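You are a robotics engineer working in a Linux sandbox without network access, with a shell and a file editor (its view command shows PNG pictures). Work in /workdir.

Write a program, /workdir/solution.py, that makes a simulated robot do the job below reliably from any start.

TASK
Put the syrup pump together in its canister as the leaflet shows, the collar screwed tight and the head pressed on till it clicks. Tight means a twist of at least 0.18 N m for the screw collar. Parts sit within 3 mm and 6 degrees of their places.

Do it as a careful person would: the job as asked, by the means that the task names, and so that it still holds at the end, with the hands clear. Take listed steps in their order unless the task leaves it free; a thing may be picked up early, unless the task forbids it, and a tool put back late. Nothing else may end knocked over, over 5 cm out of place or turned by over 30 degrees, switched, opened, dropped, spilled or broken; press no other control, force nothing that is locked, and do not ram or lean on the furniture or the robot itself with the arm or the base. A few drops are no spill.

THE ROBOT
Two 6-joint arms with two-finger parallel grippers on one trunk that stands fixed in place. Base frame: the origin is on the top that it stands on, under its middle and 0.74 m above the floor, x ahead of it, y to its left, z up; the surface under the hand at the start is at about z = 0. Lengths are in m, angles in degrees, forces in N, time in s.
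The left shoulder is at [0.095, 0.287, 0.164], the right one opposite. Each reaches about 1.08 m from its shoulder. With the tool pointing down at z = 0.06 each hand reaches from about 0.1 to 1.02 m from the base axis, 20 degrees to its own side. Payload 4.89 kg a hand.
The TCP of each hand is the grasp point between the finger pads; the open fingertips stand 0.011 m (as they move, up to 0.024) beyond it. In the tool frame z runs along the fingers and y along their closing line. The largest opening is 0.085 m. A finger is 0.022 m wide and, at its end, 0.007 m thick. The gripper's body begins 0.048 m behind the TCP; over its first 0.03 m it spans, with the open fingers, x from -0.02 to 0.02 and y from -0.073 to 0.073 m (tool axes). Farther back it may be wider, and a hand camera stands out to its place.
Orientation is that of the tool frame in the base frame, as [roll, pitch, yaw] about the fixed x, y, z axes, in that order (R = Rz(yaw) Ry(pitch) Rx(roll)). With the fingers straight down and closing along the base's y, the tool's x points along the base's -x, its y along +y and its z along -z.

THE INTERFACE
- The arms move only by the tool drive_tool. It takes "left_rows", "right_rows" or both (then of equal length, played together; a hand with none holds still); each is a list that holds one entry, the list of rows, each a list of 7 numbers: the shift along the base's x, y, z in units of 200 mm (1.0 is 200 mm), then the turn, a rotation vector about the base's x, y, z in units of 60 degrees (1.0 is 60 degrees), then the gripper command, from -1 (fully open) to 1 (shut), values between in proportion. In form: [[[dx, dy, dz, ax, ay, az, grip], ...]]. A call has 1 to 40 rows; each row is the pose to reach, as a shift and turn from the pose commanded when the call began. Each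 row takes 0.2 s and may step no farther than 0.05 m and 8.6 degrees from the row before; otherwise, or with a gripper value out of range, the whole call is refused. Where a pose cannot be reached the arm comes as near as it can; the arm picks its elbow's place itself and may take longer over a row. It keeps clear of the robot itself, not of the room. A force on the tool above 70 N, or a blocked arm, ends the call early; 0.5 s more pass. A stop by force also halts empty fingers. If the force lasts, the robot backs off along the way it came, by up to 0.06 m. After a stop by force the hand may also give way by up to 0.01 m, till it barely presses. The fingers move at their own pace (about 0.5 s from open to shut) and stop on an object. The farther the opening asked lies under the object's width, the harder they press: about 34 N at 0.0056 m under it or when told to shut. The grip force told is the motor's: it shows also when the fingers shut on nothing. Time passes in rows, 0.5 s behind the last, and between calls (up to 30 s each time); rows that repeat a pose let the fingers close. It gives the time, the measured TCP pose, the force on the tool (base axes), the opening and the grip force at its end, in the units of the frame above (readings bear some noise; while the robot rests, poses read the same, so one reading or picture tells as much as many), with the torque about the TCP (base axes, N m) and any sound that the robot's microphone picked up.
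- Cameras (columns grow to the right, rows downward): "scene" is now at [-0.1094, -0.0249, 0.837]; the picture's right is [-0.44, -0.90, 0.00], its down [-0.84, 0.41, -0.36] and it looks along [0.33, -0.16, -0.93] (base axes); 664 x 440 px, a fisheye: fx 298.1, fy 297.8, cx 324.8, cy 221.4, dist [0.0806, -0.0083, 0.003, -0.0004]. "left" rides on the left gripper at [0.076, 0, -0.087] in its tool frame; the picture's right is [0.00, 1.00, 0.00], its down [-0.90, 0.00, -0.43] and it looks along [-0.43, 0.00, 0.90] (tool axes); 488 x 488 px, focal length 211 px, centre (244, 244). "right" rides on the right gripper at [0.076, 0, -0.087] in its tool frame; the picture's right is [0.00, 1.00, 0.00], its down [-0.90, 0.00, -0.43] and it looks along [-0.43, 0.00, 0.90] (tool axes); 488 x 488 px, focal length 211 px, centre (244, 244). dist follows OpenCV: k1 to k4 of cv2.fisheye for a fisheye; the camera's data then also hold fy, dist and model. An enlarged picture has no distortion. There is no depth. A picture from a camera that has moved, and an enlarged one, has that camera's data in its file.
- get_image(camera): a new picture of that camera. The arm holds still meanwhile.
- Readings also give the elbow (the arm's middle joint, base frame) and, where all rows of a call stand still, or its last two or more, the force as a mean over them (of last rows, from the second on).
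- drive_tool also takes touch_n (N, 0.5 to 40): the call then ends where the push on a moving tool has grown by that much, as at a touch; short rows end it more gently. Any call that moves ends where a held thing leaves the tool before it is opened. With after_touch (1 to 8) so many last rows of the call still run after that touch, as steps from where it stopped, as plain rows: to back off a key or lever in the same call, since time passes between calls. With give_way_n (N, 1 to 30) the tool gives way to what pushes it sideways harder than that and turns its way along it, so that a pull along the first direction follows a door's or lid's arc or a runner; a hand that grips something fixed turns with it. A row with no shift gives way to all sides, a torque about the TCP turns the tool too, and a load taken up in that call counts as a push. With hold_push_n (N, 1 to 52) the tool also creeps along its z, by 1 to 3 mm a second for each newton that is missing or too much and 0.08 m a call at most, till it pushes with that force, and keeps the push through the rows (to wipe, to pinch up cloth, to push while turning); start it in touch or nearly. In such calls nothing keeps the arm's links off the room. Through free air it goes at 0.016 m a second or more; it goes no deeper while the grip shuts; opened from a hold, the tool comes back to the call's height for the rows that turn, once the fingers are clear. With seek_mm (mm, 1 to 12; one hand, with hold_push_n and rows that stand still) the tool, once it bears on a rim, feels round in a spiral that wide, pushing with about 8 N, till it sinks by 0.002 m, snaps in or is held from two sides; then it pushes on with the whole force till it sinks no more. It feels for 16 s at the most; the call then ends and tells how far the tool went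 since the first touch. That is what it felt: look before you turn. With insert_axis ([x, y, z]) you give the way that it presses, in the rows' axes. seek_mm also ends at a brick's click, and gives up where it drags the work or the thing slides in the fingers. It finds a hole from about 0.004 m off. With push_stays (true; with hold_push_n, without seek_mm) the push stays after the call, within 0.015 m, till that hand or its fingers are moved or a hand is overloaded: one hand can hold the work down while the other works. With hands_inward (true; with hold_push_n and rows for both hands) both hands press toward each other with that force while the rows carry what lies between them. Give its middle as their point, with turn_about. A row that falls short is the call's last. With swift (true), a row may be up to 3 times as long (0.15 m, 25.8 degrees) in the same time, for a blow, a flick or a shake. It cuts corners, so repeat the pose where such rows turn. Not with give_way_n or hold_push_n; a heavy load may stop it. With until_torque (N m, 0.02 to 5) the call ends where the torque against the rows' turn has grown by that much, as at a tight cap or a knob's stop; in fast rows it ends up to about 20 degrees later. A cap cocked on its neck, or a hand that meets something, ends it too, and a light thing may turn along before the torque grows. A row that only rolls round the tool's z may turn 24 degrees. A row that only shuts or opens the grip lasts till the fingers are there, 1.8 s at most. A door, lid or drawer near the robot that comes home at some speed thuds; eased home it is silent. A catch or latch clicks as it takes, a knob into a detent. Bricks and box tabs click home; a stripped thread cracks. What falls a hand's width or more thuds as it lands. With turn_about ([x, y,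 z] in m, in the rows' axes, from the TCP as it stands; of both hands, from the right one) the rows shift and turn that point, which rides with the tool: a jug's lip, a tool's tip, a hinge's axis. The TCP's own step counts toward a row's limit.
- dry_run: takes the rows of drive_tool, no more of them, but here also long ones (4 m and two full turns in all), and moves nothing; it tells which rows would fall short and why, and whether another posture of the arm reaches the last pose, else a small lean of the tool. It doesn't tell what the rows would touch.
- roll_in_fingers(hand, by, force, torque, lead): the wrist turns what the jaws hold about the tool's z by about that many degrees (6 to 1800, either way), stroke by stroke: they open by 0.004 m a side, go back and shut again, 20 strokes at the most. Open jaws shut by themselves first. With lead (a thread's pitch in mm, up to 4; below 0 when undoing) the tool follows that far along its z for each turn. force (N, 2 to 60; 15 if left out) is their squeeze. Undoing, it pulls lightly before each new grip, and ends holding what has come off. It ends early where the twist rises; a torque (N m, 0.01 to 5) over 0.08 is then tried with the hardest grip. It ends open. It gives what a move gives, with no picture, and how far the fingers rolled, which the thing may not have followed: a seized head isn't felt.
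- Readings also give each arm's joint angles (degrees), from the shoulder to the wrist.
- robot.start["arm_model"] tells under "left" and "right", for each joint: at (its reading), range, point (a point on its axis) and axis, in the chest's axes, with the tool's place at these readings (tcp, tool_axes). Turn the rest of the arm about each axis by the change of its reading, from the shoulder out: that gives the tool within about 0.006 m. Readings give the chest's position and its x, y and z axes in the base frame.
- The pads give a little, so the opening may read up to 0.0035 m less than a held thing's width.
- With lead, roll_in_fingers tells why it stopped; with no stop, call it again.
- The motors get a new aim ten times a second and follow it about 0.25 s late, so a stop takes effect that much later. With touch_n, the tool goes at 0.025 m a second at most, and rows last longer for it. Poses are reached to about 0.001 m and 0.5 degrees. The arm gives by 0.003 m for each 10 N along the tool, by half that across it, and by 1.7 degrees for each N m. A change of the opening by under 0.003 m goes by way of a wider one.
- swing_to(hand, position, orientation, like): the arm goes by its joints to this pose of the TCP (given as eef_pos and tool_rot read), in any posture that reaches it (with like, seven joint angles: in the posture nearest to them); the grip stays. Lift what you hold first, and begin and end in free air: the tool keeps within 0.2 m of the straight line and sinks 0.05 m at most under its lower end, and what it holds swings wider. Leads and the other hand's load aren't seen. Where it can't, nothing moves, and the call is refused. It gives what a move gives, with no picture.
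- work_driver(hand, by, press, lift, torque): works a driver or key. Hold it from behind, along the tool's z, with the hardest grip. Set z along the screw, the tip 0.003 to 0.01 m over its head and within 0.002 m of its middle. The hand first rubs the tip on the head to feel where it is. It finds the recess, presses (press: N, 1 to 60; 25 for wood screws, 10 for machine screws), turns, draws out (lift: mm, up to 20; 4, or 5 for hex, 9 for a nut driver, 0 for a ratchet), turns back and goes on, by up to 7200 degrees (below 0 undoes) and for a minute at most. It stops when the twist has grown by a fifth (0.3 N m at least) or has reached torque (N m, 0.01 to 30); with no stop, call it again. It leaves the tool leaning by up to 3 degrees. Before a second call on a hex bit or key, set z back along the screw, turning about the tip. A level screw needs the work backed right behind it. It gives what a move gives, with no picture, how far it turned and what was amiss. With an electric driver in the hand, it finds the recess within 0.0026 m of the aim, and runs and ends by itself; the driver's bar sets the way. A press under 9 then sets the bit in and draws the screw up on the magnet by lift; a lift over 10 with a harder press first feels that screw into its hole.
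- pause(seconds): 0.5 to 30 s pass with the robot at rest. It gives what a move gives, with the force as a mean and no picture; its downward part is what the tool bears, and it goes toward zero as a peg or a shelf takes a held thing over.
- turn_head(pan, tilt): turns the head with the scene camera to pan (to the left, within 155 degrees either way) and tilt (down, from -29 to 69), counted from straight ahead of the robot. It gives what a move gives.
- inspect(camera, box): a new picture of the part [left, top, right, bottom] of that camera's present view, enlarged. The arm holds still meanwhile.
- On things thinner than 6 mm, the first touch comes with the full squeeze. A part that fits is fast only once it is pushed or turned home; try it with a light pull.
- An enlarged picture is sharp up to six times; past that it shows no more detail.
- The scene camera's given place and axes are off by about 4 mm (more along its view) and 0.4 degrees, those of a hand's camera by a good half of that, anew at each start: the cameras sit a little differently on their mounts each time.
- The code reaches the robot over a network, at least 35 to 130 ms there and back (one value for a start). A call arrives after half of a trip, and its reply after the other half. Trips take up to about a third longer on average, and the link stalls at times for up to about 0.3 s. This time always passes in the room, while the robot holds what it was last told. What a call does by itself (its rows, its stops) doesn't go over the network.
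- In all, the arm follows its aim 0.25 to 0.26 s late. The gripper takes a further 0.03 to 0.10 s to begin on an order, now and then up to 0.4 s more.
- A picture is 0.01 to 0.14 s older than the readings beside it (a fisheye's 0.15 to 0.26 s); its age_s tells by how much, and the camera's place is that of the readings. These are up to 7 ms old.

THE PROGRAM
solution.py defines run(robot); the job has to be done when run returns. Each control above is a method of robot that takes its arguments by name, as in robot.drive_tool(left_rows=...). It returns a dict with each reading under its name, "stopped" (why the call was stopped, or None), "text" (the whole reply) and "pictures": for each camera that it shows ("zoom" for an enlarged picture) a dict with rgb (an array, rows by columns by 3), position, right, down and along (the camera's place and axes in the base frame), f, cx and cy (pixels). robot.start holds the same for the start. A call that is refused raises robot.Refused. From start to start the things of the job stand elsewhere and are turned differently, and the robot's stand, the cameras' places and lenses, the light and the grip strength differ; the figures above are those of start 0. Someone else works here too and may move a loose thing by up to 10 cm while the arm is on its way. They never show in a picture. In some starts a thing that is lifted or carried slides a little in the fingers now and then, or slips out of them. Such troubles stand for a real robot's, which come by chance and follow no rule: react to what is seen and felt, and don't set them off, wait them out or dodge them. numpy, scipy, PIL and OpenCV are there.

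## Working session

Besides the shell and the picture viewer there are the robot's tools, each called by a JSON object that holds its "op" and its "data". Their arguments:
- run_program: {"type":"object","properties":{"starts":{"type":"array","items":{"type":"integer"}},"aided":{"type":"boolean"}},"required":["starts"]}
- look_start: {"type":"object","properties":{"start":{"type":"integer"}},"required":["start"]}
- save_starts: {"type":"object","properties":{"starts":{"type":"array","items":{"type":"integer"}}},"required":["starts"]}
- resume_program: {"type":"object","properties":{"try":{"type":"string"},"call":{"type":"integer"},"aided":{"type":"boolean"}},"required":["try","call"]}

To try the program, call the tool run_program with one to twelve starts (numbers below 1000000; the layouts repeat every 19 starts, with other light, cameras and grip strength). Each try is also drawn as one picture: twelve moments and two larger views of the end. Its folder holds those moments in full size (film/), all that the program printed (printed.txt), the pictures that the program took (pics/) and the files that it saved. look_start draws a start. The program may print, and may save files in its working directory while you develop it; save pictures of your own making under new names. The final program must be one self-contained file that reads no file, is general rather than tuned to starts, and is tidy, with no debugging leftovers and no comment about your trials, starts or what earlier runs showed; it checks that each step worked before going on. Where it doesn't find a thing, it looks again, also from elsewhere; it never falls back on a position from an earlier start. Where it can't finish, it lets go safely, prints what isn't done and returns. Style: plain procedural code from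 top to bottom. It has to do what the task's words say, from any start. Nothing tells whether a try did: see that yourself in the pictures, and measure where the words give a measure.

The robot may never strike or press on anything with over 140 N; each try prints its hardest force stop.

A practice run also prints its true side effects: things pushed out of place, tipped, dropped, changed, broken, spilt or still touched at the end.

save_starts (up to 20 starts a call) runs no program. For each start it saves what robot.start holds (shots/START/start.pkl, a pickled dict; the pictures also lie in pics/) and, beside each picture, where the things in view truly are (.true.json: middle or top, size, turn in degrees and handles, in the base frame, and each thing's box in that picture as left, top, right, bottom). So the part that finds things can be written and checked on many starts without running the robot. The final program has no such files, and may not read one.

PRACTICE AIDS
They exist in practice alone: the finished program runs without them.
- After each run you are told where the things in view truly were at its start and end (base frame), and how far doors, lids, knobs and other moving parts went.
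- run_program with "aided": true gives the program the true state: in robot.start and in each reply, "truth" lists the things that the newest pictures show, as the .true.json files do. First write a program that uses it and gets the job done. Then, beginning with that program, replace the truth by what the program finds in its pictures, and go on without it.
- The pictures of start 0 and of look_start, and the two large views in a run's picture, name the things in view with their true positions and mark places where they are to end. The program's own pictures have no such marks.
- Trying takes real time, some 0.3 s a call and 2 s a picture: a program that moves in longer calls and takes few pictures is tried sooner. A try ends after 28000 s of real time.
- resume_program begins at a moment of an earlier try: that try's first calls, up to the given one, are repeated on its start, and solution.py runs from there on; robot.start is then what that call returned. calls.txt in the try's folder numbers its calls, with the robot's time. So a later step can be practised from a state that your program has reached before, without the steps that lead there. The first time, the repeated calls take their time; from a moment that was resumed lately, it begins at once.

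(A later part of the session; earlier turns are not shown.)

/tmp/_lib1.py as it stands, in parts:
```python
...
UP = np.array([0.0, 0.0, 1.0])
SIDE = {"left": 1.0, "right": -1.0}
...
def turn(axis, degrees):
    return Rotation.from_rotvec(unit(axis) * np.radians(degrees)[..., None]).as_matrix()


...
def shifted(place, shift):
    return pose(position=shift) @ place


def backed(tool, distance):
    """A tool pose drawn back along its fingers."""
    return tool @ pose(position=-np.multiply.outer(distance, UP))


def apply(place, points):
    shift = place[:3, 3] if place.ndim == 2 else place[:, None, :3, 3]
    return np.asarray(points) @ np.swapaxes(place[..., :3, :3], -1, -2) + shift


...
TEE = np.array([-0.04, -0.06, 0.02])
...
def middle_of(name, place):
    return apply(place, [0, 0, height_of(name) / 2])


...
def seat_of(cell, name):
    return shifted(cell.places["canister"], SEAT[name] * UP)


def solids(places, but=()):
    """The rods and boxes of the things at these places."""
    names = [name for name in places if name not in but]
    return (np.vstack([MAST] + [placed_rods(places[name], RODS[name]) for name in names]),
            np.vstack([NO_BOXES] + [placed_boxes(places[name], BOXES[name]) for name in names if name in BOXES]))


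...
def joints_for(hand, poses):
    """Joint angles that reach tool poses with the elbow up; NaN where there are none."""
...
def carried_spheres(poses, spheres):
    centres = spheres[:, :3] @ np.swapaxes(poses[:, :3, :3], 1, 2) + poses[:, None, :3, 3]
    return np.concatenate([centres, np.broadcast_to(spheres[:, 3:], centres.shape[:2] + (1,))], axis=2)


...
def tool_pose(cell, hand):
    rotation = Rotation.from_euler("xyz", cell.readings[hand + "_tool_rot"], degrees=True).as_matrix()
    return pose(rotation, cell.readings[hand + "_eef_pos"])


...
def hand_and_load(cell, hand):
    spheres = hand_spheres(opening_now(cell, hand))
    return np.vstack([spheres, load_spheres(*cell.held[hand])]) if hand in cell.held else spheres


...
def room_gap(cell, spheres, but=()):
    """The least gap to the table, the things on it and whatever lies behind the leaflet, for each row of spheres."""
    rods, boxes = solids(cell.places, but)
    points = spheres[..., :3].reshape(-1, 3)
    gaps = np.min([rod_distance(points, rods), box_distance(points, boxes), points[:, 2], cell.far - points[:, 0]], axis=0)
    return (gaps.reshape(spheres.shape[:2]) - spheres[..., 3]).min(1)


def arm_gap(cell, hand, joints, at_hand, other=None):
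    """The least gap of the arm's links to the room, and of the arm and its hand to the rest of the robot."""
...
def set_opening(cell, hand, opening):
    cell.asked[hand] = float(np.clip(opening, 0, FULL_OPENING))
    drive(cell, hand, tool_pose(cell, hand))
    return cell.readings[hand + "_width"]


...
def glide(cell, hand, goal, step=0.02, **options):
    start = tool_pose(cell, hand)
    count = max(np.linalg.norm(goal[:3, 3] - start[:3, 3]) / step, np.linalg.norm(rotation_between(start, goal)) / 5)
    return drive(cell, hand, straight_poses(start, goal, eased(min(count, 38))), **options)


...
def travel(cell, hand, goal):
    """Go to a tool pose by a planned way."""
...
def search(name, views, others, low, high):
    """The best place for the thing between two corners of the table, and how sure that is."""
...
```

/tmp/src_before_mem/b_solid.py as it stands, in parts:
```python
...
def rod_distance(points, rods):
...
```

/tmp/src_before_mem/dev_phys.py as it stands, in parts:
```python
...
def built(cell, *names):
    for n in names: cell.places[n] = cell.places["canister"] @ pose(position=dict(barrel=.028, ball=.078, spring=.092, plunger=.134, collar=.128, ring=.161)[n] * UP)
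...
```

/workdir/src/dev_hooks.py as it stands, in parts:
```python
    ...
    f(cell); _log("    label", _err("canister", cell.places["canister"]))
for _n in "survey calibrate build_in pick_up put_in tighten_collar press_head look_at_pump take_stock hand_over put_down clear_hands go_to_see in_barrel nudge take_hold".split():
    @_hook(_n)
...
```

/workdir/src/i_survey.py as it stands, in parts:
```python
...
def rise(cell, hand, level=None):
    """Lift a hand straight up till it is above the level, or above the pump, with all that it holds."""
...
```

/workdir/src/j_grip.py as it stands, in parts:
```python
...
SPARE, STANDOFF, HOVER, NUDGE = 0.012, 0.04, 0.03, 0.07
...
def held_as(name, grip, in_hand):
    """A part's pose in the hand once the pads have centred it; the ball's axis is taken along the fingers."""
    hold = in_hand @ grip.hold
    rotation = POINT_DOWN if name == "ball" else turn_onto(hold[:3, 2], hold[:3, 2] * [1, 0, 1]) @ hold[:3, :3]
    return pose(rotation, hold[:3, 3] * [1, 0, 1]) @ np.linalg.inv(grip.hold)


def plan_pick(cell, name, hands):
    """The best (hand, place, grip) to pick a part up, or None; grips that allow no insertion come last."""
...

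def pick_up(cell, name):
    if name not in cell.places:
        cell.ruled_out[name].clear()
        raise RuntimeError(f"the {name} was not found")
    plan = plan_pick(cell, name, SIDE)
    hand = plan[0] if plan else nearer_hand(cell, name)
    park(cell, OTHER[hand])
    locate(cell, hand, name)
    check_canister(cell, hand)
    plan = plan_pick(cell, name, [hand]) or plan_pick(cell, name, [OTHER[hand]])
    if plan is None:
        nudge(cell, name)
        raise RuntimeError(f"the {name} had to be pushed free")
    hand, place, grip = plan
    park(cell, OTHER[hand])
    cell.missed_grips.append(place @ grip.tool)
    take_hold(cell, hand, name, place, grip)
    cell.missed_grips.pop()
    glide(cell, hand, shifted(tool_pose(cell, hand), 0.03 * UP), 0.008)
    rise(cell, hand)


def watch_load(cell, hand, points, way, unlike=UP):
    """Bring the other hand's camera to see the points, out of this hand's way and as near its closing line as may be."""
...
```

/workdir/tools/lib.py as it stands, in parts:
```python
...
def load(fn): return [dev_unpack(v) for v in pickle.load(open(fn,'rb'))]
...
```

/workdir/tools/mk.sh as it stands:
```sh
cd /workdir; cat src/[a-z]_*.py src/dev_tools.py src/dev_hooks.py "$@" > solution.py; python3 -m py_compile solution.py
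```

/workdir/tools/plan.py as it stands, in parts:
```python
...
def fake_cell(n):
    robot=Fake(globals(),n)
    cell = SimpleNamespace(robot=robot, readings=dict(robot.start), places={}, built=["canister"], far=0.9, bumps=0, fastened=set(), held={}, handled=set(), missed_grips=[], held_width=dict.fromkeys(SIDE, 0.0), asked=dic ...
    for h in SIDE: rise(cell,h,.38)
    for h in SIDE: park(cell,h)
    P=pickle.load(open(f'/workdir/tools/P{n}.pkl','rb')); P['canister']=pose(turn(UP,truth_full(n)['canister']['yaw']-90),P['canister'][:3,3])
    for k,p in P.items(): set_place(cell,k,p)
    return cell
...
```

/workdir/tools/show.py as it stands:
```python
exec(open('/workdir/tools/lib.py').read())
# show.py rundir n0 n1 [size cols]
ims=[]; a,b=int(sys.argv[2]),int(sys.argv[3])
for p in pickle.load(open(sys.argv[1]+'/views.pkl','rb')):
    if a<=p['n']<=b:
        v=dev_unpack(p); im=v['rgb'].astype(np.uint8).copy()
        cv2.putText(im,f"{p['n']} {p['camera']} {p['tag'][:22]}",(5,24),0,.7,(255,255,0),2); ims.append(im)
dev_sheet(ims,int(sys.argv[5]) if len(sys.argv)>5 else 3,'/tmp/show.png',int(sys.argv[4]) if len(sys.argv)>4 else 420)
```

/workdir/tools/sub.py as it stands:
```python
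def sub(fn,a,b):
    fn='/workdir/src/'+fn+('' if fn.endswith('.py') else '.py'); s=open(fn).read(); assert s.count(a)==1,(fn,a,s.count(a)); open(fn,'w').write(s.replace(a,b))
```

```bash
cd /workdir; for s in 57 58 60 67 69; do echo == $s; grep -E "rolled|twist" runs/041_start$s/log.txt | cut -c1-220; done; grep -B12 -A45 "no room to grip" runs/041_start58/log.txt | grep -E "spring|TROUBLE|plan|nudge" | cut -c1-200; echo; grep -B5 "not where it was" runs/041_start6[79]/log.txt | cut -c1-200
```

```text
== 57
 537   909   ! ['tighten_collar'] ['fingers rolled: 823.0', 'strokes: 9', 'stopped: the twist at the wrist rose to the torque asked for']
 537   909     rolled [0.3721, 0.0499, 0.1618] [-0.01, -0.04, -0.01]
 539   911     twist [-0.48, 0.01, 0.25] [-0.3, -0.3, 0.7]
 540   912     twist [-0.07, 0.14, 0.59] [-0.5, -0.3, 0.7]
== 58
 508   920   ! ['tighten_collar'] ['fingers rolled: 837.0', 'strokes: 8']
 508   920     rolled [0.3337, -0.0986, 0.1621] [0.01, -0.01, -0.01]
 509   940   ! ['tighten_collar'] ['fingers rolled: 33.0', 'strokes: 3', 'stopped: the twist at the wrist rose to the torque asked for']
 509   940     rolled [0.3339, -0.0984, 0.162] [-0.03, 0.0, 0.0]
 511   943     twist [-0.13, -0.09, 0.16] [-0.2, 0.0, -0.8]
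 512   944     twist [-0.38, -0.17, 0.55] [0.0, 0.1, -0.1]
== 60
 506   958   ! ['tighten_collar'] ['fingers rolled: 832.0', 'strokes: 8', 'stopped: the twist at the wrist rose to the torque asked for']
 506   958     rolled [0.3999, 0.0221, 0.1621] [0.0, 0.04, 0.02]
 508   961     twist [-0.03, -0.08, 0.17] [-0.8, -1.6, -0.6]
 509   962     twist [-0.01, -0.1, 0.17] [0.1, -0.3, -0.1]
 510   964     twist [0.03, 0.04, 0.24] [0.6, -0.1, 0.5]
 511   965     twist [-0.02, -0.05, 0.24] [0.4, -0.9, -0.2]
 512   966     twist [0.04, 0.02, 0.31] [-0.8, 0.1, 1.7]
 513   967     twist [0.07, 0.07, 0.33] [-1.1, 0.5, 2.2]
== 67
 523   969   ! ['tighten_collar'] ['fingers rolled: 690.0', 'strokes: 8']
 523   969     rolled [0.2794, -0.0474, 0.1618] [0.03, 0.01, -0.01]
 524   992   ! ['tighten_collar'] ['fingers rolled: 110.0', 'strokes: 3', 'stopped: the twist at the wrist rose to the torque asked for']
 524   992     rolled [0.2788, -0.0467, 0.1626] [0.02, 0.02, 0.01]
 526   995     twist [-0.07, 0.28, 0.25] [-0.5, 0.1, 0.9]
 527   996     twist [0.0, 0.33, 0.3] [0.1, 0.4, 1.0]
 528   997     twist [-0.08, 0.23, 0.41] [-1.2, 0.2, 0.9]
== 69
 483   917   ! ['tighten_collar'] ['fingers rolled: 647.0', 'strokes: 9']
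 483   917     rolled [0.2959, -0.0255, 0.1618] [0.0, 0.02, 0.0]
 484   938   ! ['tighten_collar'] ['fingers rolled: 145.0', 'strokes: 3', 'stopped: the twist at the wrist rose to the torque asked for']
 484   938     rolled [0.2955, -0.0266, 0.1618] [-0.03, 0.0, 0.02]
 486   941     twist [-0.04, -0.1, 0.52] [0.0, -0.2, -0.2]
 274   439 look_at_pump right spring
 274   439 in_barrel right spring
 277   451 build_in spring
 277   451 pick_up spring
 277   451     plan ('left', 90, 3.0)
 282   464     find_at ['locate'] spring 0.35 at [370.1 330.5   4.3] tilt 92.1 err [ 0.1 -2.5 -5.7] ttilt 90
 282   464     find_between ['locate'] spring 0.35 at [370.1 330.3   3.8] tilt 86.9 err [ 0.1 -2.7 -6.2] ttilt 90
 283   464     plan None
 283   464     plan None
 283   464 nudge spring
 283   464   TROUBLE there is no room to grip the spring ['nudge', 'plan_nudge']
 314   503     find_at ['survey'] spring 0.41 at [370.8 333.7   5. ] tilt 80.3 err [ 0.8  0.7 -5. ] ttilt 90
 314   503 look_at_pump right spring
 314   503 in_barrel right spring
 317   511 build_in spring
 317   511 pick_up spring
 317   511     plan None
 322   524     find_at ['locate'] spring 0.33 at [370.2 331.5   5.5] tilt 87.5 err [ 0.2 -1.5 -4.5] ttilt 90
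 322   524     find_between ['locate'] spring 0.37 at [370.  332.1   9.3] tilt 89.5 err [-0.  -0.9 -0.7] ttilt 90
 323   524     plan ('left', 90, 3.0)
 323   524 take_hold left spring
 327   536     find_at ['take_hold'] spring 0.42 at [368.7 329.    2.4] tilt 88.1 err [-1.3 -4.  -7.6] ttilt 90
 346   562     load ['lower_in'] spring 2 at [336. -99. 207.] tilt 1.4 err [-0.  0.  0.] ttilt 1
 361   586 look_at_pump left spring
 362   590 in_barrel left spring
 365   595     plan ('left', 90, 8.0)
 370   606     plan ('left', 90, 8.0)
 380   628   TROUBLE the plunger slipped out of the fingers ['pick_up', 'rise', 'glide', 'drive', 'call']

runs/041_start67/log.txt- 368   631     find_at ['locate'] collar 0.52 at [ 212.3 -422.3   24.3] tilt 0.2 err [-0.7  0.7 -0.7] ttilt 0
runs/041_start67/log.txt- 368   631     find_between ['locate'] collar 0.52 at [ 212.3 -422.3   24.3] tilt 0.2 err [-0.7  0.7 -0.7] ttilt 0
runs/041_start67/log.txt- 369   631     plan ('right', -30, 3.0)
runs/041_start67/log.txt- 369   631 take_hold right collar
runs/041_start67/log.txt- 373   645     find_at ['take_hold'] collar 0.07 at [ 202.9 -418.5   33.7] tilt 10.1 err [-77.1 -53.5   8.7] ttilt 0
runs/041_start67/log.txt: 373   645   TROUBLE the collar is not where it was ['take_hold']
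--
runs/041_start69/log.txt- 498   979     find_at ['locate'] ring 0.88 at [ 375.5 -250.5   14. ] tilt 0.7 err [-0.5  0.5 -1. ] ttilt 0
runs/041_start69/log.txt- 498   979     find_between ['locate'] ring 0.88 at [ 375.5 -250.5   14. ] tilt 0.7 err [-0.5  0.5 -1. ] ttilt 0
runs/041_start69/log.txt- 499   979     plan ('right', 0, 0.0)
runs/041_start69/log.txt- 499   979 take_hold right ring
runs/041_start69/log.txt- 502   998     find_at ['take_hold'] ring 0.04 at [ 369.2 -238.9    7.7] tilt 6.0 err [58.2 39.1 -7.3] ttilt 0
runs/041_start69/log.txt: 502   998   TROUBLE the ring is not where it was ['take_hold']
--
runs/041_start69/log.txt- 538  1054     find_at ['locate'] ring 0.87 at [ 310.5 -278.1   14.2] tilt 0.8 err [-0.5 -0.1 -0.8] ttilt 0
runs/041_start69/log.txt- 538  1054     find_between ['locate'] ring 0.87 at [ 310.5 -278.1   14.2] tilt 0.7 err [-0.5 -0.1 -0.8] ttilt 0
runs/041_start69/log.txt- 539  1054     plan ('right', 0, 0.0)
runs/041_start69/log.txt- 539  1054 take_hold right ring
runs/041_start69/log.txt- 542  1074     find_at ['take_hold'] ring 0.36 at [ 308.5 -278.3    3.1] tilt 5.1 err [ -2.5  -0.3 -11.9] ttilt 0
runs/041_start69/log.txt: 542  1074   TROUBLE the ring is not where it was ['take_hold']
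```

```bash
cd /workdir; python3 - <<'E'
import glob,re,collections
C=collections.Counter(); n=0
for f in sorted(glob.glob('runs/0*_start*/log.txt')):
    L=open(f).read().split('\n')
    if not any('build_in spring' in l for l in L): continue
    n+=1
    for i,l in enumerate(L):
        m=re.search(r'TROUBLE the (\w+) slipped.*?\[(.*)\]',l)
        if m and not any('TESTDROP' in x for x in L[max(i-4,0):i]): C[m.group(1)]+=1; print(f.split('/')[1], m.group(1), m.group(2))
print(n,C)
E
python3 tools/show.py runs/041_start69 536 542 480 3
```

```text
019_start11 barrel 'pick_up', 'rise', 'glide', 'drive', 'call'
019_start11 spring 'put_in', 'travel', 'drive', 'call'
024_start9 collar 'pick_up', 'rise', 'glide', 'drive', 'call'
025_start37 plunger 'put_in', 'travel', 'drive', 'call'
037_start51 barrel 'pick_up', 'rise', 'glide', 'drive', 'call'
037_start51 collar 'pick_up', 'rise', 'glide', 'drive', 'call'
041_start57 collar 'pick_up', 'glide', 'drive', 'call'
041_start58 head 'pick_up', 'rise', 'glide', 'drive', 'call'
36 Counter({'collar': 3, 'barrel': 2, 'spring': 1, 'plunger': 1, 'head': 1})
```

View /tmp/show.png

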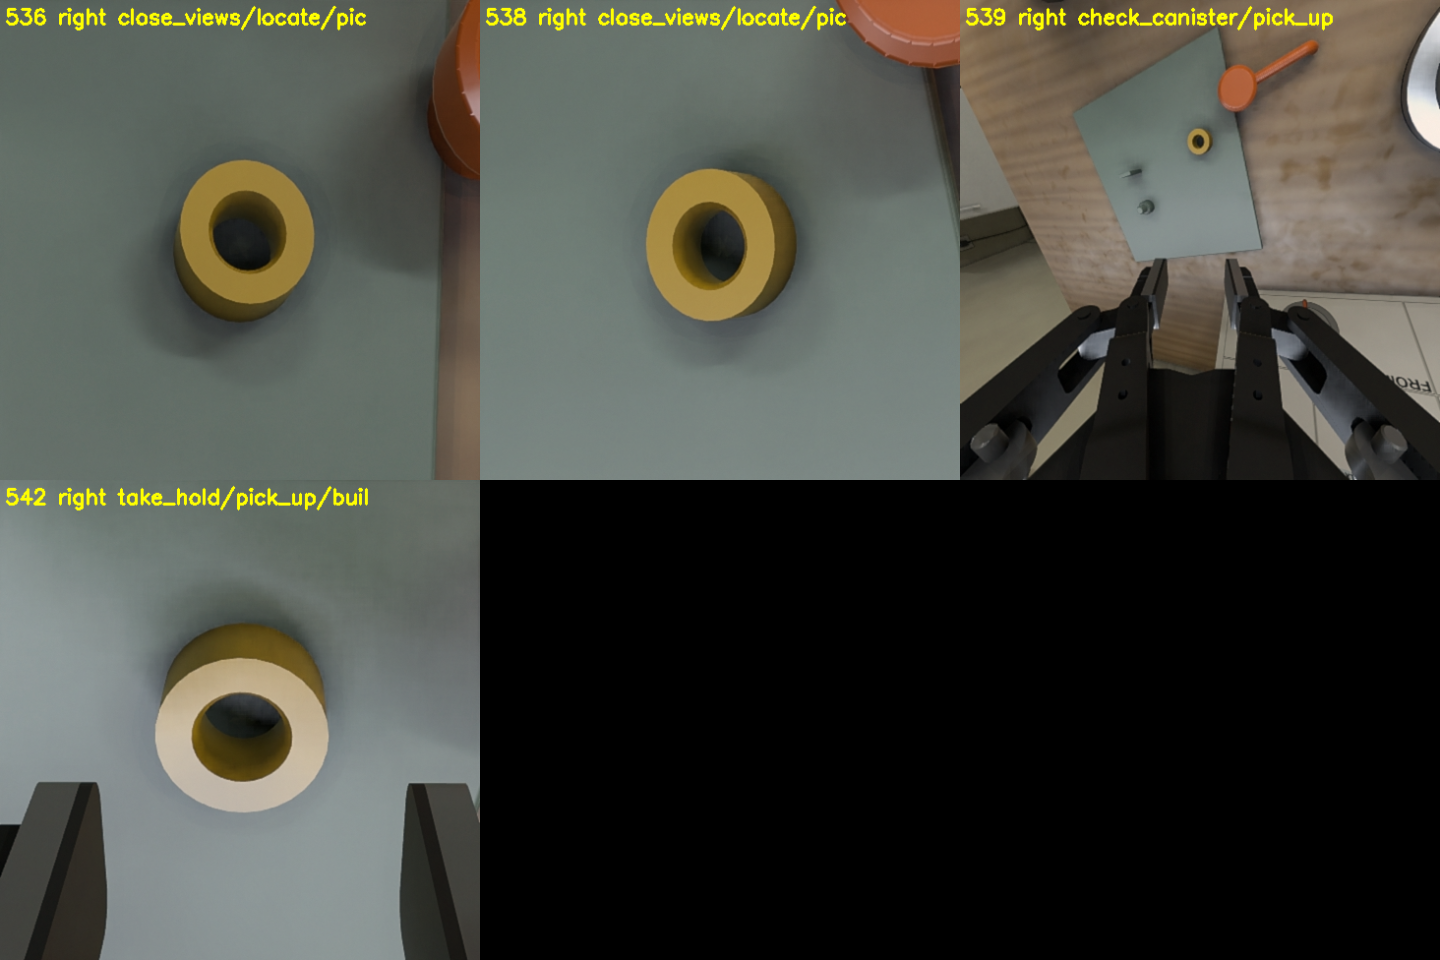

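```bash
cd /workdir; cat tools/lib.py; python3 - <<'E'
import pickle,numpy as np
np.set_printoptions(precision=0,suppress=True)
for n in range(19):
    P=pickle.load(open(f'tools/P{n}.pkl','rb'))
    s=f"{n:2d}"
    for b,parts in (("tube board",("barrel","plunger","spring")),("pin board",("head","collar","ring"))):
        for p in parts:
            q=np.linalg.inv(P[b])@P[p]; s+=f" {p[:3]} {1000*q[0,3]:4.0f} {1000*q[1,3]:4.0f} {1000*q[2,3]:3.0f} t{np.degrees(np.arccos(np.clip(q[2,2],-1,1))):3.0f} |"
    print(s)
E
```

```text
import sys,json,os,time,glob,pickle
def build(extra=(), pat='[a-z]_*.py'):
    return ''.join(open(f).read() for f in sorted(glob.glob('/workdir/src/'+pat))+['/workdir/src/dev_tools.py']+list(extra))
_s=build(); open('/tmp/_lib%d.py'%(os.getpid()%4),'w').write(_s); exec(compile(_s,'/tmp/_lib%d.py'%(os.getpid()%4),'exec'))
def load(fn): return [dev_unpack(v) for v in pickle.load(open(fn,'rb'))]
def truth_of(n):
    T={}
    for c in('scene','left','right'):
        t=json.load(open(f'/workdir/shots/{n%19}/pics/000_{c}.true.json')); t=t if isinstance(t,list) else t['things']
        for e in t:
            k=e['name'].split()[-1]
            if k=='board': k='tube board' if e['centre'][2]>.03 else 'pin board'
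            T[k]=e
    return T
def run_of(n): return f'/workdir/runs/{"013" if n<12 else "014"}_start{n}/views.pkl'
def load_layout(n):
    V=load(run_of(n))
    for v in V[:4]:
        im=v['rgb']; v['rgb']=joined([joined([im[y:y+488,x:x+488] for y in (0,488)],0) for x in (0,488,976)],1)
    return V
def load_cal(n):
    V=load_layout(n); M=pickle.load(open('/workdir/tools/mounts.pkl','rb'))[n]
    for v in V: v['eye']=v['given']@M[v['camera']]
    return V
def truth_full(n):
    T=truth_of(n); n%=19
    if n==1: T['ring']=dict(centre=[.323,-.512,.015],yaw=0,tilt=0)
    if n==10: T['collar']=dict(centre=[.213,-.423,.025],yaw=0,tilt=0)
    if n==16: T['head']=dict(centre=[.2,-.527,.023],yaw=-85,tilt=0)
    if 'ball' not in T and 'tube board' in T: T['ball']=dict(centre=apply(pose(turn(UP,T['tube board']['yaw']+90),[*T['tube board']['centre'][:2],0]),[-.04,-.06,.027]).tolist(),yaw=0,tilt=0)
    return T
def run_gains(P):
    W=[p for p in P if p.get('tag','').startswith(('survey','overview'))][:4]
    return {c:white_balance([dev_unpack(p) for p in W if p['camera']==c]) for c in SIDE}
def unpack_wb(p,G):
    v=dev_unpack(p)
    if p['camera'] not in p.get('gains',{}): v['rgb']=balanced(v['rgb'],G[p['camera']])
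    return v
 0 bar  -48 -130  12 t 86 | plu  104 -123  13 t 95 | spr -227 -115   2 t  1 | hea  -86  134   2 t  1 | col  -72   46  10 t  0 | rin   80  211   1 t  1 |
 1 bar   91  -77  21 t 86 | plu -138   26  14 t 95 | spr    6  110  10 t  1 | hea   57   47  10 t  1 | col -100   34   9 t  0 | rin   42  -90  10 t  3 |
 2 bar   64   46  27 t 93 | plu  -93 -195   2 t  0 | spr  -91   58  10 t  1 | hea  -44 -104  11 t  1 | col   74  102  10 t  0 | rin -206  106   2 t  1 |
 3 bar  128  -48  27 t 91 | plu  -48 -266   2 t  0 | spr -100 -251   2 t  2 | hea  117  -52  10 t 15 | col  -72    9  11 t  0 | rin   -9  229   1 t  0 |
 4 bar  -46 -176   6 t 78 | plu  203 -139   2 t  0 | spr   78   71   9 t  1 | hea   86  -64  11 t  1 | col   -0   45  11 t  1 | rin   44  141   2 t  0 |
 5 bar -126 -185   5 t 79 | plu   -1  -75   8 t  1 | spr   82  -79   9 t  1 | hea  -80  -19   9 t  1 | col  102  -91   8 t  0 | rin   72   62   9 t  1 |
 6 bar   17 -200  11 t 85 | plu   95   55  10 t  1 | spr   38   -3   6 t  3 | hea  -91   36  10 t  0 | col   43 -103   9 t  0 | rin  105  -20  10 t  1 |
 7 bar -110  155  20 t 86 | plu   83    3   9 t  0 | spr  100   65  10 t  1 | hea   59  -82  11 t  1 | col   84  209   2 t  1 | rin  -10  386   3 t  0 |
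 8 bar    8  -29  24 t 91 | plu  -58   25  10 t  0 | spr -116  -72   8 t  2 | hea   84  -95   9 t  1 | col  -93  -26   8 t  0 | rin  -32  103   9 t  1 |
 9 bar -170   53  21 t 86 | plu  -24  -19  11 t  0 | spr -125 -173   2 t  2 | hea   24 -101  12 t 12 | col   46  187   1 t  1 | rin   87  -25  10 t  1 |
10 bar  -18 -435  12 t 85 | plu  115   98  10 t  0 | spr -114  -71   9 t  2 | hea  -78  187  32 t180 | col  -90  -48  11 t  0 | rin   82  339   3 t  1 |
11 bar   79   -3  20 t 86 | plu -138   21  12 t 95 | spr   58  106  10 t  1 | hea  -72  -77  10 t  1 | col   26   68   9 t  1 | rin  -86   86   9 t  1 |
12 bar -129 -134  22 t 86 | plu   91   90  11 t  0 | spr  102   32  10 t  2 | hea  -58  117  10 t 10 | col -135   83   7 t 12 | rin   39   86  10 t  1 |
13 bar   20   -4  24 t 90 | plu  -89 -159   1 t  0 | spr   41   89   9 t  1 | hea  -83  -46   8 t  1 | col  -36   85   8 t  0 | rin   36  -90   8 t  0 |
14 bar   43   59  19 t 85 | plu  -99 -168   1 t  0 | spr -116  -94   9 t  1 | hea -135   68   1 t  1 | col  -15   59   9 t  1 | rin    8  167   0 t  0 |
15 bar  -46   68  25 t 91 | plu  -92  -48   9 t  0 | spr  -47   88   9 t  1 | hea -132   26   4 t  4 | col  129   -6   8 t 13 | rin  -10  386   2 t  0 |
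16 bar   30   94  25 t 91 | plu   -1  -48  10 t  0 | spr  -99 -177  -1 t  1 | hea  -62  -70   9 t  2 | col -118  159   1 t  1 | rin  139  193   2 t  1 |
17 bar  -64 -208  12 t 85 | plu -135 -186   2 t  1 | spr  102   29   9 t  8 | hea   92  -81  11 t  1 | col  113  254   2 t  0 | rin  -64  159   2 t  1 |
18 bar  218   48  12 t 85 | plu  100  -53   9 t  0 | spr   86 -209   1 t  1 | hea   24   -8  10 t  1 | col   94  184   2 t  1 | rin -116    8  10 t  0 |
```

```bash
cd /workdir; python3 - <<'E'
exec(open('tools/sub.py').read())
sub('j_grip','''def pick_up(cell, name):
''','''def step_aside(cell, hand):
    """Bring the ball over level ground before it is lifted high, since an edge would bounce it off the table."""
    at_hand = hand_and_load(cell, hand)
    goals = shifted(tool_pose(cell, hand), 0.025 * turn(UP, np.arange(0, 360, 15))[:, :, 0])
    ground = goals[:, :3, 3] * [1, 1, 0] + TEE[2] * UP
    gaps = np.minimum(room_gap(cell, carried_spheres(goals, at_hand)), rod_distance(ground, solids(cell.places)[0]))
    if gaps.max() > 0.005 and arm_gap(cell, hand, joints_for(hand, goals[gaps.argmax()]), at_hand) > 0.01:
        glide(cell, hand, goals[gaps.argmax()], 0.008)


def pick_up(cell, name):
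''')
sub('j_grip','''0.03 * UP), 0.008)
    rise(cell, hand)
''','''0.03 * UP), 0.008)
    if name == "ball":
        step_aside(cell, hand)
    rise(cell, hand)
''')
sub('dev_hooks','nudge take_hold"','nudge take_hold step_aside"')
E
cat src/b_solid.py | sed -n 1,60p; cat tools/plan.py
```

```text
# ---------------------------------------------------------------- solids
# A rod is a row (end, end, radius, radius, bore); a box is the rows (middle, three axes, half sizes).

def lathe(*rows):
    """Rods along z from rows of (from, to, first radius, last radius, bore radius) in mm."""
    return np.array([[0, 0, a, 0, 0, b, r0, r1, bore] for a, b, r0, r1, bore in rows]) / 1000


def placed_rods(place, rods):
    return np.hstack([apply(place, rods[:, :3]), apply(place, rods[:, 3:6]), rods[:, 6:]])


def box(middle, half, rotation=np.eye(3)):
    return np.vstack([middle, rotation.T, half])[None]


def placed_boxes(place, boxes):
    return np.concatenate([apply(place, boxes[:, :1]), boxes[:, 1:4] @ place[:3, :3].T, boxes[:, 4:]], axis=1)


def rod_distance(points, rods):
    span = rods[:, 3:6] - rods[:, :3]
    length, axis = np.linalg.norm(span, axis=1), unit(span)
    height = points @ axis.T - (rods[:, :3] * axis).sum(1)
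    off = np.sqrt(np.maximum(cdist(points, rods[:, :3], "sqeuclidean") - height ** 2, 0))
    widening = rods[:, 7] - rods[:, 6]
    share = np.clip((height * length + (off - rods[:, 6]) * widening) / (length ** 2 + widening ** 2), 0, 1)
    to_wall = np.hypot(height - share * length, off - rods[:, 6] - share * widening)
    to_end = np.maximum(-height, height - length)
    within = off < rods[:, 6] + np.clip(height / length, 0, 1) * widening
    return np.where(within, np.maximum(to_end, -to_wall), to_wall).min(1, initial=1.0)


def box_distance(points, boxes):
    out = np.ones(len(points))
    for one in boxes:
        over = np.abs((points - one[0]) @ one[1:4].T) - one[4]
        out = np.minimum(out, np.linalg.norm(np.maximum(over, 0), axis=1) + np.minimum(over.max(1), 0))
    return out


def boxes_hide(points, eye, boxes, grow=0.0):
    """Which points have a box between them and the eye."""
    hidden = np.zeros(len(points), bool)
    for one in boxes:
        start, way = (points - one[0]) @ one[1:4].T, (eye - points) @ one[1:4].T + 1e-12
        ends = np.stack([(-one[4] - grow - start) / way, (one[4] + grow - start) / way])
        hidden |= np.maximum(ends.min(0).max(1), 0) < np.minimum(ends.max(0).min(1), 1)
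    return hidden


def rods_hide(points, eye, rods, grow=0.0):
    """Which points have a rod between them and the eye."""
    span = rods[:, 3:6] - rods[:, :3]
    length, axis = np.linalg.norm(span, axis=1), unit(span)
    start, way = points[:, None] - rods[:, :3], (eye - points)[:, None]
    h0, dh = (start * axis).sum(-1), (way * axis).sum(-1) + 1e-12
    ends = np.stack([(-grow - h0) / dh, (length + grow - h0) / dh])
import sys; sys.path.insert(0,'/workdir/tools'); from lib import *
from fake import Fake
def fake_cell(n):
    robot=Fake(globals(),n)
    cell = SimpleNamespace(robot=robot, readings=dict(robot.start), places={}, built=["canister"], far=0.9, bumps=0, fastened=set(), held={}, handled=set(), missed_grips=[], held_width=dict.fromkeys(SIDE, 0.0), asked=dict.fromkeys(SIDE, FULL_OPENING), mount=robot.mount, mount_error=dict.fromkeys(SIDE, np.eye(4)))
    for h in SIDE: rise(cell,h,.38)
    for h in SIDE: park(cell,h)
    P=pickle.load(open(f'/workdir/tools/P{n}.pkl','rb')); P['canister']=pose(turn(UP,truth_full(n)['canister']['yaw']-90),P['canister'][:3,3])
    for k,p in P.items(): set_place(cell,k,p)
    return cell
if __name__=='__main__':
  for n in map(int,sys.argv[1:]):
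    cell=fake_cell(n); o=[]; t0=time.time()
    for name in list(SEAT)[1:]:
        try:
            h,p,g=plan_pick(cell,name,SIDE); T=p@g.tool
            gap=room_gap(cell,carried_spheres(backed(T,np.linspace(0,.04,5)),hand_spheres(g.width+SPARE)),[name]).min()
            w=plan_insertion(cell,h,name,held_as(name,g,np.linalg.inv(g.tool)),g.width)
            o.append(f'{name[:3]} {h[0]} t{g.tilt} l{angle_between(T[:3,2],-UP):.0f} g{gap*1000:.1f} a{1000*arm_gap(cell,h,joints_for(h,T),hand_spheres(g.width+SPARE),parked_arm(OTHER[h])):.0f} '+('NOINS' if w is None else ''))
            if w is None:
                cell.held[h]=(name,np.linalg.inv(g.tool)); cell.readings[h+'_width']=g.width; cell.places.pop(name); r=plan_handover(cell,h); cell.held={}
                o.append('HO none' if r is None else f'HO z{r[0][:3,2]} t{r[1].tilt}')
        except RuntimeError as e: o.append(str(e))
        cell.built.append(name); cell.places[name]=seat_of(cell,name)
    print(n,' | '.join(o),round(time.time()-t0),flush=True)
```

```bash
cd /workdir; cat > /tmp/sa.py <<'E'
import sys; sys.path.insert(0,'/workdir/tools'); from plan import *
for n in range(19):
    cell=fake_cell(n); cell.built.append('barrel'); cell.places['barrel']=seat_of(cell,'barrel')
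    h,p,g=plan_pick(cell,'ball',SIDE); T=p@g.tool
    set_opening(cell,h,.014); travel(cell,h,backed(T,STANDOFF)); glide(cell,h,shifted(T,.03*UP))
    cell.places.pop('ball'); cell.held[h]=('ball',held_as('ball',g,np.linalg.inv(g.tool)))
    a=tool_pose(cell,h); step_aside(cell,h); b=tool_pose(cell,h)
    m=middle_of('ball',b@cell.held[h][1])
    print(n,h,g.tilt,(b-a)[:3,3]*1000, 'gap',room_gap(cell,carried_spheres(b[None],hand_and_load(cell,h)))*1000,'drop clear',rod_distance(np.array([[*m[:2],z] for z in (.02,.05,.08)]),solids(cell.places)[0])*1000, apply(np.linalg.inv(cell.places['tube board']),m)*1000)
E
python3 /tmp/sa.py
```

```text
0 left 0 [-21.7  12.5   0. ] gap [26.4] drop clear [17.1 33.7 61.4] [-62.7 -47.   55.6]
1 left 0 [-21.7  12.5   0. ] gap [26.3] drop clear [17.8 34.  61.6] [-63.4 -47.   55.2]
2 left 0 [-21.7  12.5   0. ] gap [26.] drop clear [17.1 33.7 61.4] [-64.8 -51.9  55.2]
3 left 0 [-21.7  12.5   0. ] gap [25.8] drop clear [17.1 33.7 61.4] [-63.4 -48.4  55. ]
4 left 0 [-25.   0.   0.] gap [26.3] drop clear [16.5 33.4 61.3] [-64.6 -66.9  55.9]
5 left 15 [ 6.5 24.1  0. ] gap [18.3] drop clear [17.1 33.7 51.1] [-40.3 -33.9  56.9]
6 left 0 [ 17.7 -17.7   0. ] gap [26.3] drop clear [16.7 33.5 61.3] [-20.5 -76.7  55.8]
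7 left 0 [ -6.5 -24.1   0. ] gap [26.8] drop clear [17.7 34.  61.6] [-47.4 -85.7  55.8]
8 left 0 [-17.7 -17.7   0. ] gap [26.4] drop clear [16.7 33.5 55.6] [-59.4 -76.9  55.9]
9 left 0 [-25.   0.   0.] gap [25.5] drop clear [17.  33.6 52.1] [-66.  -59.3  54.7]
10 left 0 [ 0. 25.  0.] gap [25.4] drop clear [16.5 33.4 61.3] [-35.8 -34.9  54.9]
11 left 0 [  0. -25.   0.] gap [19.7] drop clear [17.5 33.9 61.5] [-39.6 -86.5  55.8]
12 left 0 [-17.7  17.7   0. ] gap [25.7] drop clear [17.4 33.8 61.5] [-59.9 -42.7  54.7]
13 left 0 [-24.1   6.5   0. ] gap [27.3] drop clear [18.5 34.4 61.8] [-66.7 -53.1  55.9]
14 left 0 [-21.7 -12.5   0. ] gap [26.6] drop clear [18.2 34.3 55.6] [-64.5 -71.9  55.2]
15 left 0 [-17.7 -17.7   0. ] gap [19.2] drop clear [17.1 33.7 44.6] [-54.7 -81.5  55.5]
16 left 0 [  6.5 -24.1   0. ] gap [25.5] drop clear [17.8 34.  47.6] [-38.3 -86.7  56.1]
17 left 0 [-17.7 -17.7   0. ] gap [26.4] drop clear [17.4 33.8 61.5] [-60.9 -76.2  55.5]
18 left 0 [25.  0.  0.] gap [25.9] drop clear [16.5 33.4 56.1] [-14.5 -59.7  55.5]
```

```bash
cd /workdir; sed -n '60,200p' src/b_solid.py; cat src/d_arm.py src/g_fit.py; cat src/[a-z]_*.py > /tmp/clean.py; wc /tmp/clean.py; awk 'length>130' /tmp/clean.py | wc -l; awk 'length>140' /tmp/clean.py | wc -l; python3 -m pyflakes /tmp/clean.py 2>&1 | head
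```

```text
    ends = np.stack([(-grow - h0) / dh, (length + grow - h0) / dh])
    near, far = np.maximum(ends.min(0), 0), np.minimum(ends.max(0), 1)
    p, dp = start - h0[..., None] * axis, way - dh[..., None] * axis
    slope = (rods[:, 7] - rods[:, 6]) / length
    r, dr = rods[:, 6] + grow + slope * h0, slope * dh
    closest = -((p * dp).sum(-1) - r * dr) / ((dp * dp).sum(-1) - dr * dr + 1e-15)
    s = np.stack([near, far, np.clip(closest, near, far)])
    off = np.linalg.norm(p + s[..., None] * dp, axis=-1)
    return ((near < far) & (off < r + s * dr).any(0) & (off > rods[:, 8] - grow).any(0)).any(1)


def rod_outline(rods, eye, spacing):
    """Points and tangents of the rims and side lines of rods that show from the eye."""
    points, tangents = [], []
    for rod in rods:
        a, b, (r0, r1, bore) = rod[:3], rod[3:6], rod[6:]
        length, axis = np.linalg.norm(b - a), unit(b - a)
        u, v = across(axis)
        for centre, radius in ((a, r0), (b, r1), (a, bore), (b, bore)):
            angles = np.linspace(0, 2 * np.pi, int(2 * np.pi * radius / spacing), endpoint=False)[:, None]
            points.append(centre + radius * (np.cos(angles) * u + np.sin(angles) * v))
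            tangents.append(np.cos(angles) * v - np.sin(angles) * u)
        height = (eye - a) @ axis
        aside = eye - a - height * axis
        cosine = (r0 + (r1 - r0) * height / length) / (np.linalg.norm(aside) + 1e-9)
        for sign in (-1, 1) if abs(cosine) < 1 else ():
            out = cosine * unit(aside) + sign * np.sqrt(1 - cosine ** 2) * np.cross(axis, unit(aside))
            line = b + r1 * out - a - r0 * out
            count = int(np.linalg.norm(np.cross(line, unit(eye - a))) / spacing + 0.5)
            points.append(a + r0 * out + (np.arange(count)[:, None] + 0.5) / max(count, 1) * line)
            tangents.append(np.tile(unit(line), (count, 1)))
    points, tangents = np.vstack(points), np.vstack(tangents)
    _, first = np.unique(np.round(points, 6), axis=0, return_index=True)
    shown = first[~rods_hide(points[first], eye, rods, -5e-5)]
    return points[shown], tangents[shown]


# ---------------------------------------------------------------- the robot's body

SHOULDER = np.array([0.06, 0.42, 0.164])
UPPER_ARM, FOREARM, WRIST_ASIDE, WRIST_AHEAD, TOOL_LENGTH = 0.425, 0.392, 0.134, 0.1, 0.2421
JOINT_LOW = np.array([-100, -80, 10, -60, 16, -171])
JOINT_HIGH = np.array([100, 100, 161, 265, 164, 171])
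MAST = np.array([[-0.02, 0, 0, -0.14, 0, 0.95, 0.06, 0.09, 0], [0, 0, 0, 0, 0, 0.12, 0.058, 0.058, 0],
                 [0.06, 0.42, 0, 0.06, 0.42, 0.05, 0.078, 0.064, 0], [0.06, -0.42, 0, 0.06, -0.42, 0.05, 0.078, 0.064, 0]])


def mirrored(hand, poses):
    """The right arm is the left one's mirror image."""
    flip = np.diag([1, SIDE[hand], 1, 1])
    return flip @ poses @ flip


def arm_chain(hand, joints):
    """Tool poses, and the links as rows of spheres (x, y, z, radius), for rows of six joint angles."""
    joints = np.atleast_2d(joints)
    swing = turn(UP, -joints[:, 0])
    inward = -swing[:, :, 1]
    shoulder = np.tile(SHOULDER, (len(joints), 1))
    elbow = shoulder + UPPER_ARM * (swing @ turn([0, 1, 0], joints[:, 1]))[:, :, 2]
    wrist = elbow + FOREARM * (swing @ turn([0, 1, 0], joints[:, 1] + joints[:, 2]))[:, :, 2]
    pitch = swing @ turn([0, 1, 0], joints[:, 1] + joints[:, 2] - joints[:, 3])
    corner = wrist + WRIST_ASIDE * inward
    centre = corner + WRIST_AHEAD * pitch[:, :, 0]
    rotation = pitch @ turn([1, 0, 0], joints[:, 4] - 90) @ turn(UP, joints[:, 5]) @ POINT_DOWN
    links = [(shoulder - 0.11 * UP, shoulder + 0.02 * UP, 0.068, 4),
             (shoulder + 0.05 * inward, shoulder + 0.16 * inward, 0.066, 4),
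             (shoulder + 0.138 * inward, elbow + 0.138 * inward, 0.054, 12),
             (elbow + 0.16 * inward, elbow, 0.064, 5),
             (elbow + 0.007 * inward, wrist + 0.007 * inward, 0.042, 12),
             (wrist - 0.015 * inward, corner, 0.044, 5),
             (corner - 0.015 * pitch[:, :, 0], centre + 0.01 * pitch[:, :, 0], 0.044, 5),
             (centre - 0.02 * rotation[:, :, 2], centre + 0.08 * rotation[:, :, 2], 0.044, 4)]
    spheres = [np.insert(np.linspace(a, b, count, axis=1) * [1, SIDE[hand], 1], 3, radius, axis=2)
               for a, b, radius, count in links]
    return mirrored(hand, pose(rotation, centre + TOOL_LENGTH * rotation[:, :, 2])), spheres


def joints_for(hand, poses):
    """Joint angles that reach tool poses with the elbow up; NaN where there are none."""
    poses = mirrored(hand, np.reshape(poses, (-1, 4, 4)))
    centre = poses[:, :3, 3] - TOOL_LENGTH * poses[:, :3, 2] - SHOULDER
    aside = WRIST_ASIDE / np.hypot(centre[:, 0], centre[:, 1])
    heading = np.degrees(np.arctan2(centre[:, 1], centre[:, 0]) + np.arcsin(np.minimum(aside, 1)))
    back = turn(UP, -heading)
    centre, rotation = (back @ centre[..., None])[..., 0], back @ poses[:, :3, :3] @ POINT_DOWN
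    pitch = np.arctan2(rotation[:, 0, 2], rotation[:, 2, 2])
    lean = -np.arcsin(np.clip(rotation[:, 1, 2], -1, 1))
    roll = np.arctan2(rotation[:, 1, 0], rotation[:, 1, 1])
    out, high = centre[:, 0] - WRIST_AHEAD * np.cos(pitch), centre[:, 2] + WRIST_AHEAD * np.sin(pitch)
    bend = np.arccos(np.clip((out ** 2 + high ** 2 - UPPER_ARM ** 2 - FOREARM ** 2) / (2 * UPPER_ARM * FOREARM), -1, 1))
    lift = np.arctan2(out, high) - np.arctan2(FOREARM * np.sin(bend), UPPER_ARM + FOREARM * np.cos(bend))
    joints = np.column_stack([-heading, np.degrees([lift, bend, lift + bend - pitch, lean + np.pi / 2, roll]).T])
    joints[(aside > 0.93) | (joints < JOINT_LOW).any(1) | (joints > JOINT_HIGH).any(1)] = np.nan
    return joints


def fingertip(opening):
    """How far the fingertips stand beyond the TCP; they swing forward as they shut."""
    return np.sqrt(0.0575 ** 2 - (opening / 2 - 0.0057) ** 2) - 0.033


def finger_links(opening):
    """Each link of the fingers as (end, end, half width, half thickness) in the tool frame."""
    y, z = opening / 2, fingertip(opening)
    knuckle = (0.056 + 0.08 * opening, -0.063 - 0.28 * opening)
    links = [((y + 0.0037, z - 0.0037), (y + 0.0037, z - 0.036), 0.011, 0.0037),
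             ((y + 0.0085, z - 0.0115), (y + 0.0085, z - 0.04), 0.009, 0.0052),
             ((y + 0.0075, z - 0.0445), (y + 0.0255, z - 0.051), 0.014, 0.0065),
             ((y + 0.0255, z - 0.051), knuckle, 0.014, 0.0065),
             (knuckle, (0.03, -0.0835), 0.014, 0.007),
             ((y + 0.0075, z - 0.0445), (0.0132, -0.0775), 0.0195, 0.0065)]
    return [(np.array([0, side * a[0], a[1]]), np.array([0, side * b[0], b[1]]), wide, thick)
            for side in (-1, 1) for a, b, wide, thick in links]


@lru_cache(maxsize=None)
def hand_spheres(opening):
    spheres = [[0, 0, -0.13, 0.042], [0.083, 0, -0.1, 0.026], [0.055, 0, -0.112, 0.018]]
    for side in (-1, 1):
        spheres += [[0, side * 0.008, -0.098, 0.04], [0, side * 0.012, -0.07, 0.022],
                    [-0.042, side * 0.015, -0.088, 0.02], [-0.042, side * 0.015, -0.108, 0.02]]
    for a, b, wide, thick in finger_links(opening):
        for x in np.linspace(0.7 * thick - wide, wide - 0.7 * thick, int(1.2 * wide / thick) + 1):
            spheres += [[x, *point[1:], thick] for point in np.linspace(a, b, int(np.linalg.norm(b - a) / 0.008) + 2)]
    return np.array(spheres)


def hand_boxes(opening):
    boxes = [box([-0.01, 0, -0.115], [0.048, 0.04, 0.038]), box([0, 0, -0.07], [0.02, 0.035, 0.02]),
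             box([0.085, 0, -0.107], [0.018, 0.018, 0.011], turn([0, 1, 0], -25))]
    for a, b, wide, thick in finger_links(opening):
        axes = np.column_stack([[1, 0, 0], np.cross(unit(b - a), [1, 0, 0]), unit(b - a)])
        boxes.append(box((a + b) / 2, [wide, thick, np.linalg.norm(b - a) / 2 + thick], axes))
    return np.vstack(boxes)


def carried_spheres(poses, spheres):
    centres = spheres[:, :3] @ np.swapaxes(poses[:, :3, :3], 1, 2) + poses[:, None, :3, 3]
    return np.concatenate([centres, np.broadcast_to(spheres[:, 3:], centres.shape[:2] + (1,))], axis=2)


def sphere_gap(a, b):
    return (cdist(a[:, :3], b[:, :3]) - a[:, 3:] - b[:, 3]).min()


# ---------------------------------------------------------------- fitting a thing's outline to pictures

def outline(name, place, eye, spacing):
    """Points and tangents of the edges that a thing shows to the eye."""
    if name == "ball":
        middle = middle_of(name, place)
        return rod_outline(np.array([[*middle, *(middle + 1e-5 * unit(eye - middle)), BALL_RADIUS, 0, 0]]), eye, spacing)
    if name not in BOXES:
        return rod_outline(placed_rods(place, RODS[name]), eye, spacing)
    middle, x, y, z, half = placed_boxes(place, BOXES[name])[0]
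    corners = [middle + i * half[0] * x + j * half[1] * y + half[2] * z for i, j in ((1, 1), (-1, 1), (-1, -1), (1, -1))]
    sides = [np.linspace(a, b, int(np.linalg.norm(b - a) / spacing / 2)) for a, b in zip(corners, np.roll(corners, 1, 0))]
    edges = [(side, np.tile(unit(side[-1] - side[0]), (len(side), 1))) for side in sides]
    if len(RODS[name]):
        edges.append(rod_outline(placed_rods(place, RODS[name]), eye, spacing))
    return np.vstack([edge[0] for edge in edges]), np.vstack([edge[1] for edge in edges])


def edge_colours(rgb):
    """Brightness and hue, weighted so that a change of material counts for more than a shadow."""
    r, g, b = np.moveaxis(rgb, 2, 0)
    bright = (r + g + b) / 3
    return 13 * np.sqrt(bright + 10), 200 * (r - g) / (bright + 40), 200 * (g - b) / (bright + 40)


def find_edges(view, points, normals, reach):
    """How far along each normal the picture's edge lies, and how strong it is."""
    offsets = np.linspace(-1.5 * reach, 1.5 * reach, 31)
    pixels = project(view, points[:, None] + offsets[:, None] * normals[:, None])
    left, top = np.maximum(pixels.min((0, 1)) - 8, 0).astype(int)
    right, bottom = np.minimum(pixels.max((0, 1)) + 8, 9999).astype(int)
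    patch = blurred(view["rgb"][top:bottom, left:right], max(0.75, 0.08 * reach / pixel_size(view, points.mean(0))))
    colours = np.dstack(edge_colours(sample(patch, pixels - [left, top])))
    slope = np.linalg.norm(colours[:, 4:] - colours[:, :-4], axis=-1)
    offsets = offsets[2:-2]
    peaks = (slope[:, 1:-1] >= slope[:, :-2]) & (slope[:, 1:-1] > slope[:, 2:])
    worth = peaks * slope[:, 1:-1] ** 0.7 * np.exp(-0.5 * (offsets[1:-1] / reach) ** 2)
    rows, best = np.arange(len(points)), worth.argmax(1) + 1
    before, top, after = slope[rows, best - 1], slope[rows, best], slope[rows, best + 1]
    between = np.clip(0.5 * (before - after) / (before - 2 * top + after - 1e-9), -0.5, 0.5)
    return offsets[best] + between * (offsets[1] - offsets[0]), top * peaks.any(1)


def edge_matches(name, place, view, others, reach):
    """Rows of (point, normal, offset, trust, tolerance) for the thing's outline in one view."""
    eye = view["eye"][:3, 3]
    pixel = pixel_size(view, place[:3, 3] if name in BOXES else middle_of(name, place))
    points, tangents = outline(name, place, eye, np.clip(5 * pixel, 0.0008, 0.003))
    shown = shows(view, points, others, 0.001 + 0.3 * reach)
    if shown.sum() < 5:
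        return np.zeros((0, 9))
    points, reach = points[shown], max(reach, 4 * pixel)
    normals = unit(np.cross(tangents[shown], points - eye))
    offsets, strength = find_edges(view, points, normals, reach)
    return np.column_stack([points, normals, offsets, np.clip(strength / 12, 0, 1) ** 2, np.full(len(points), reach / 4)])


def solve_robustly(slopes, matches, stiffness, pull):
    """The step that best explains the edge offsets, wrong edges weighed down, held back by springs."""
    offsets, trust, tolerance = matches[:, 6:].T
    weights = trust / tolerance ** 2 / (1 + (offsets / tolerance / 3) ** 2)
    for _ in range(7):
        normal = slopes.T @ (slopes * weights[:, None]) / 10 + np.diag(stiffness)
        step = np.linalg.solve(normal, slopes.T @ (weights * offsets) / 10 + stiffness * pull)
        weights = trust / tolerance ** 2 / (1 + ((offsets - slopes @ step) / tolerance) ** 2) ** 2
    return step


def moved(place, step, about):
    rotation = Rotation.from_rotvec(step[..., 3:]).as_matrix()
    return pose(rotation, about - rotation @ about + step[..., :3]) @ place


def agreement(matches):
    """The share of an outline that lies on edges of the pictures."""
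    offsets, trust, tolerance = matches[:, 6:].T
    return (np.sqrt(trust) * np.exp(-0.5 * (offsets / tolerance) ** 2)).sum() / (len(matches) + 10)


def agreement_at(name, place, views, others):
    return agreement(np.vstack([edge_matches(name, place, view, others, 0.0012) for view in views]))


def fit(name, guess, views, others, reaches, freedom, axes=np.eye(3)):
    """Move a thing from the guess until its outline meets the pictures' edges; gives its place and the agreement.

    freedom is how far it may well be off: m along the axes, then degrees about them."""
    place, stiffness = guess, 1 / np.concatenate([freedom[:3], np.radians(freedom[3:])]) ** 2
    pivot, axes = np.zeros(3) if name in BOXES else middle_of(name, np.eye(4)), np.kron(np.eye(2), axes)
    for reach in reaches:
        matches = np.vstack([edge_matches(name, place, view, others, reach) for view in views])
        about = apply(place, pivot)
        slopes = np.hstack([matches[:, 3:6], np.cross(matches[:, :3] - about, matches[:, 3:6])])
        pull = np.concatenate([apply(guess, pivot) - about, np.radians(rotation_between(place, guess))])
        place = moved(place, axes @ solve_robustly(slopes @ axes, matches, stiffness, pull @ axes), about)
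    return place, agreement_at(name, place, views, others)


def fit_mount(canister, views):
    """Fit how a camera sits on its mount together with the place of the canister that all the views show."""
    error, stiffness = np.zeros(6), 1 / np.array([0.004] * 3 + [0.006] * 3 + [0.02, 0.02, 0.002]) ** 2
    for reach in (0.012, 0.008, 0.005, 0.003, 0.002, 0.001, 0.001, 0.001):
        slopes, matches = [], []
        for view in views:
            eye = view["given"] @ moved(np.eye(4), error, np.zeros(3))
            found = edge_matches("canister", canister, {**view, "eye": eye}, solids({}), reach)
            normals, levers = found[:, 3:6], np.cross(found[:, :3] - eye[:3, 3], found[:, 3:6])
            slopes.append(np.hstack([-normals @ eye[:3, :3], -levers @ eye[:3, :3], normals]))
            matches.append(found)
        step = solve_robustly(np.vstack(slopes), np.vstack(matches), stiffness, -np.array([*error, 0, 0, canister[2, 3]]))
        error, canister = error + step[:6], shifted(canister, step[6:])
    return moved(np.eye(4), error, np.zeros(3)), canister, [agreement(found) for found in matches]
 1875 11897 95152 /tmp/clean.py
10
2
python3.13: No module named pyflakes
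```

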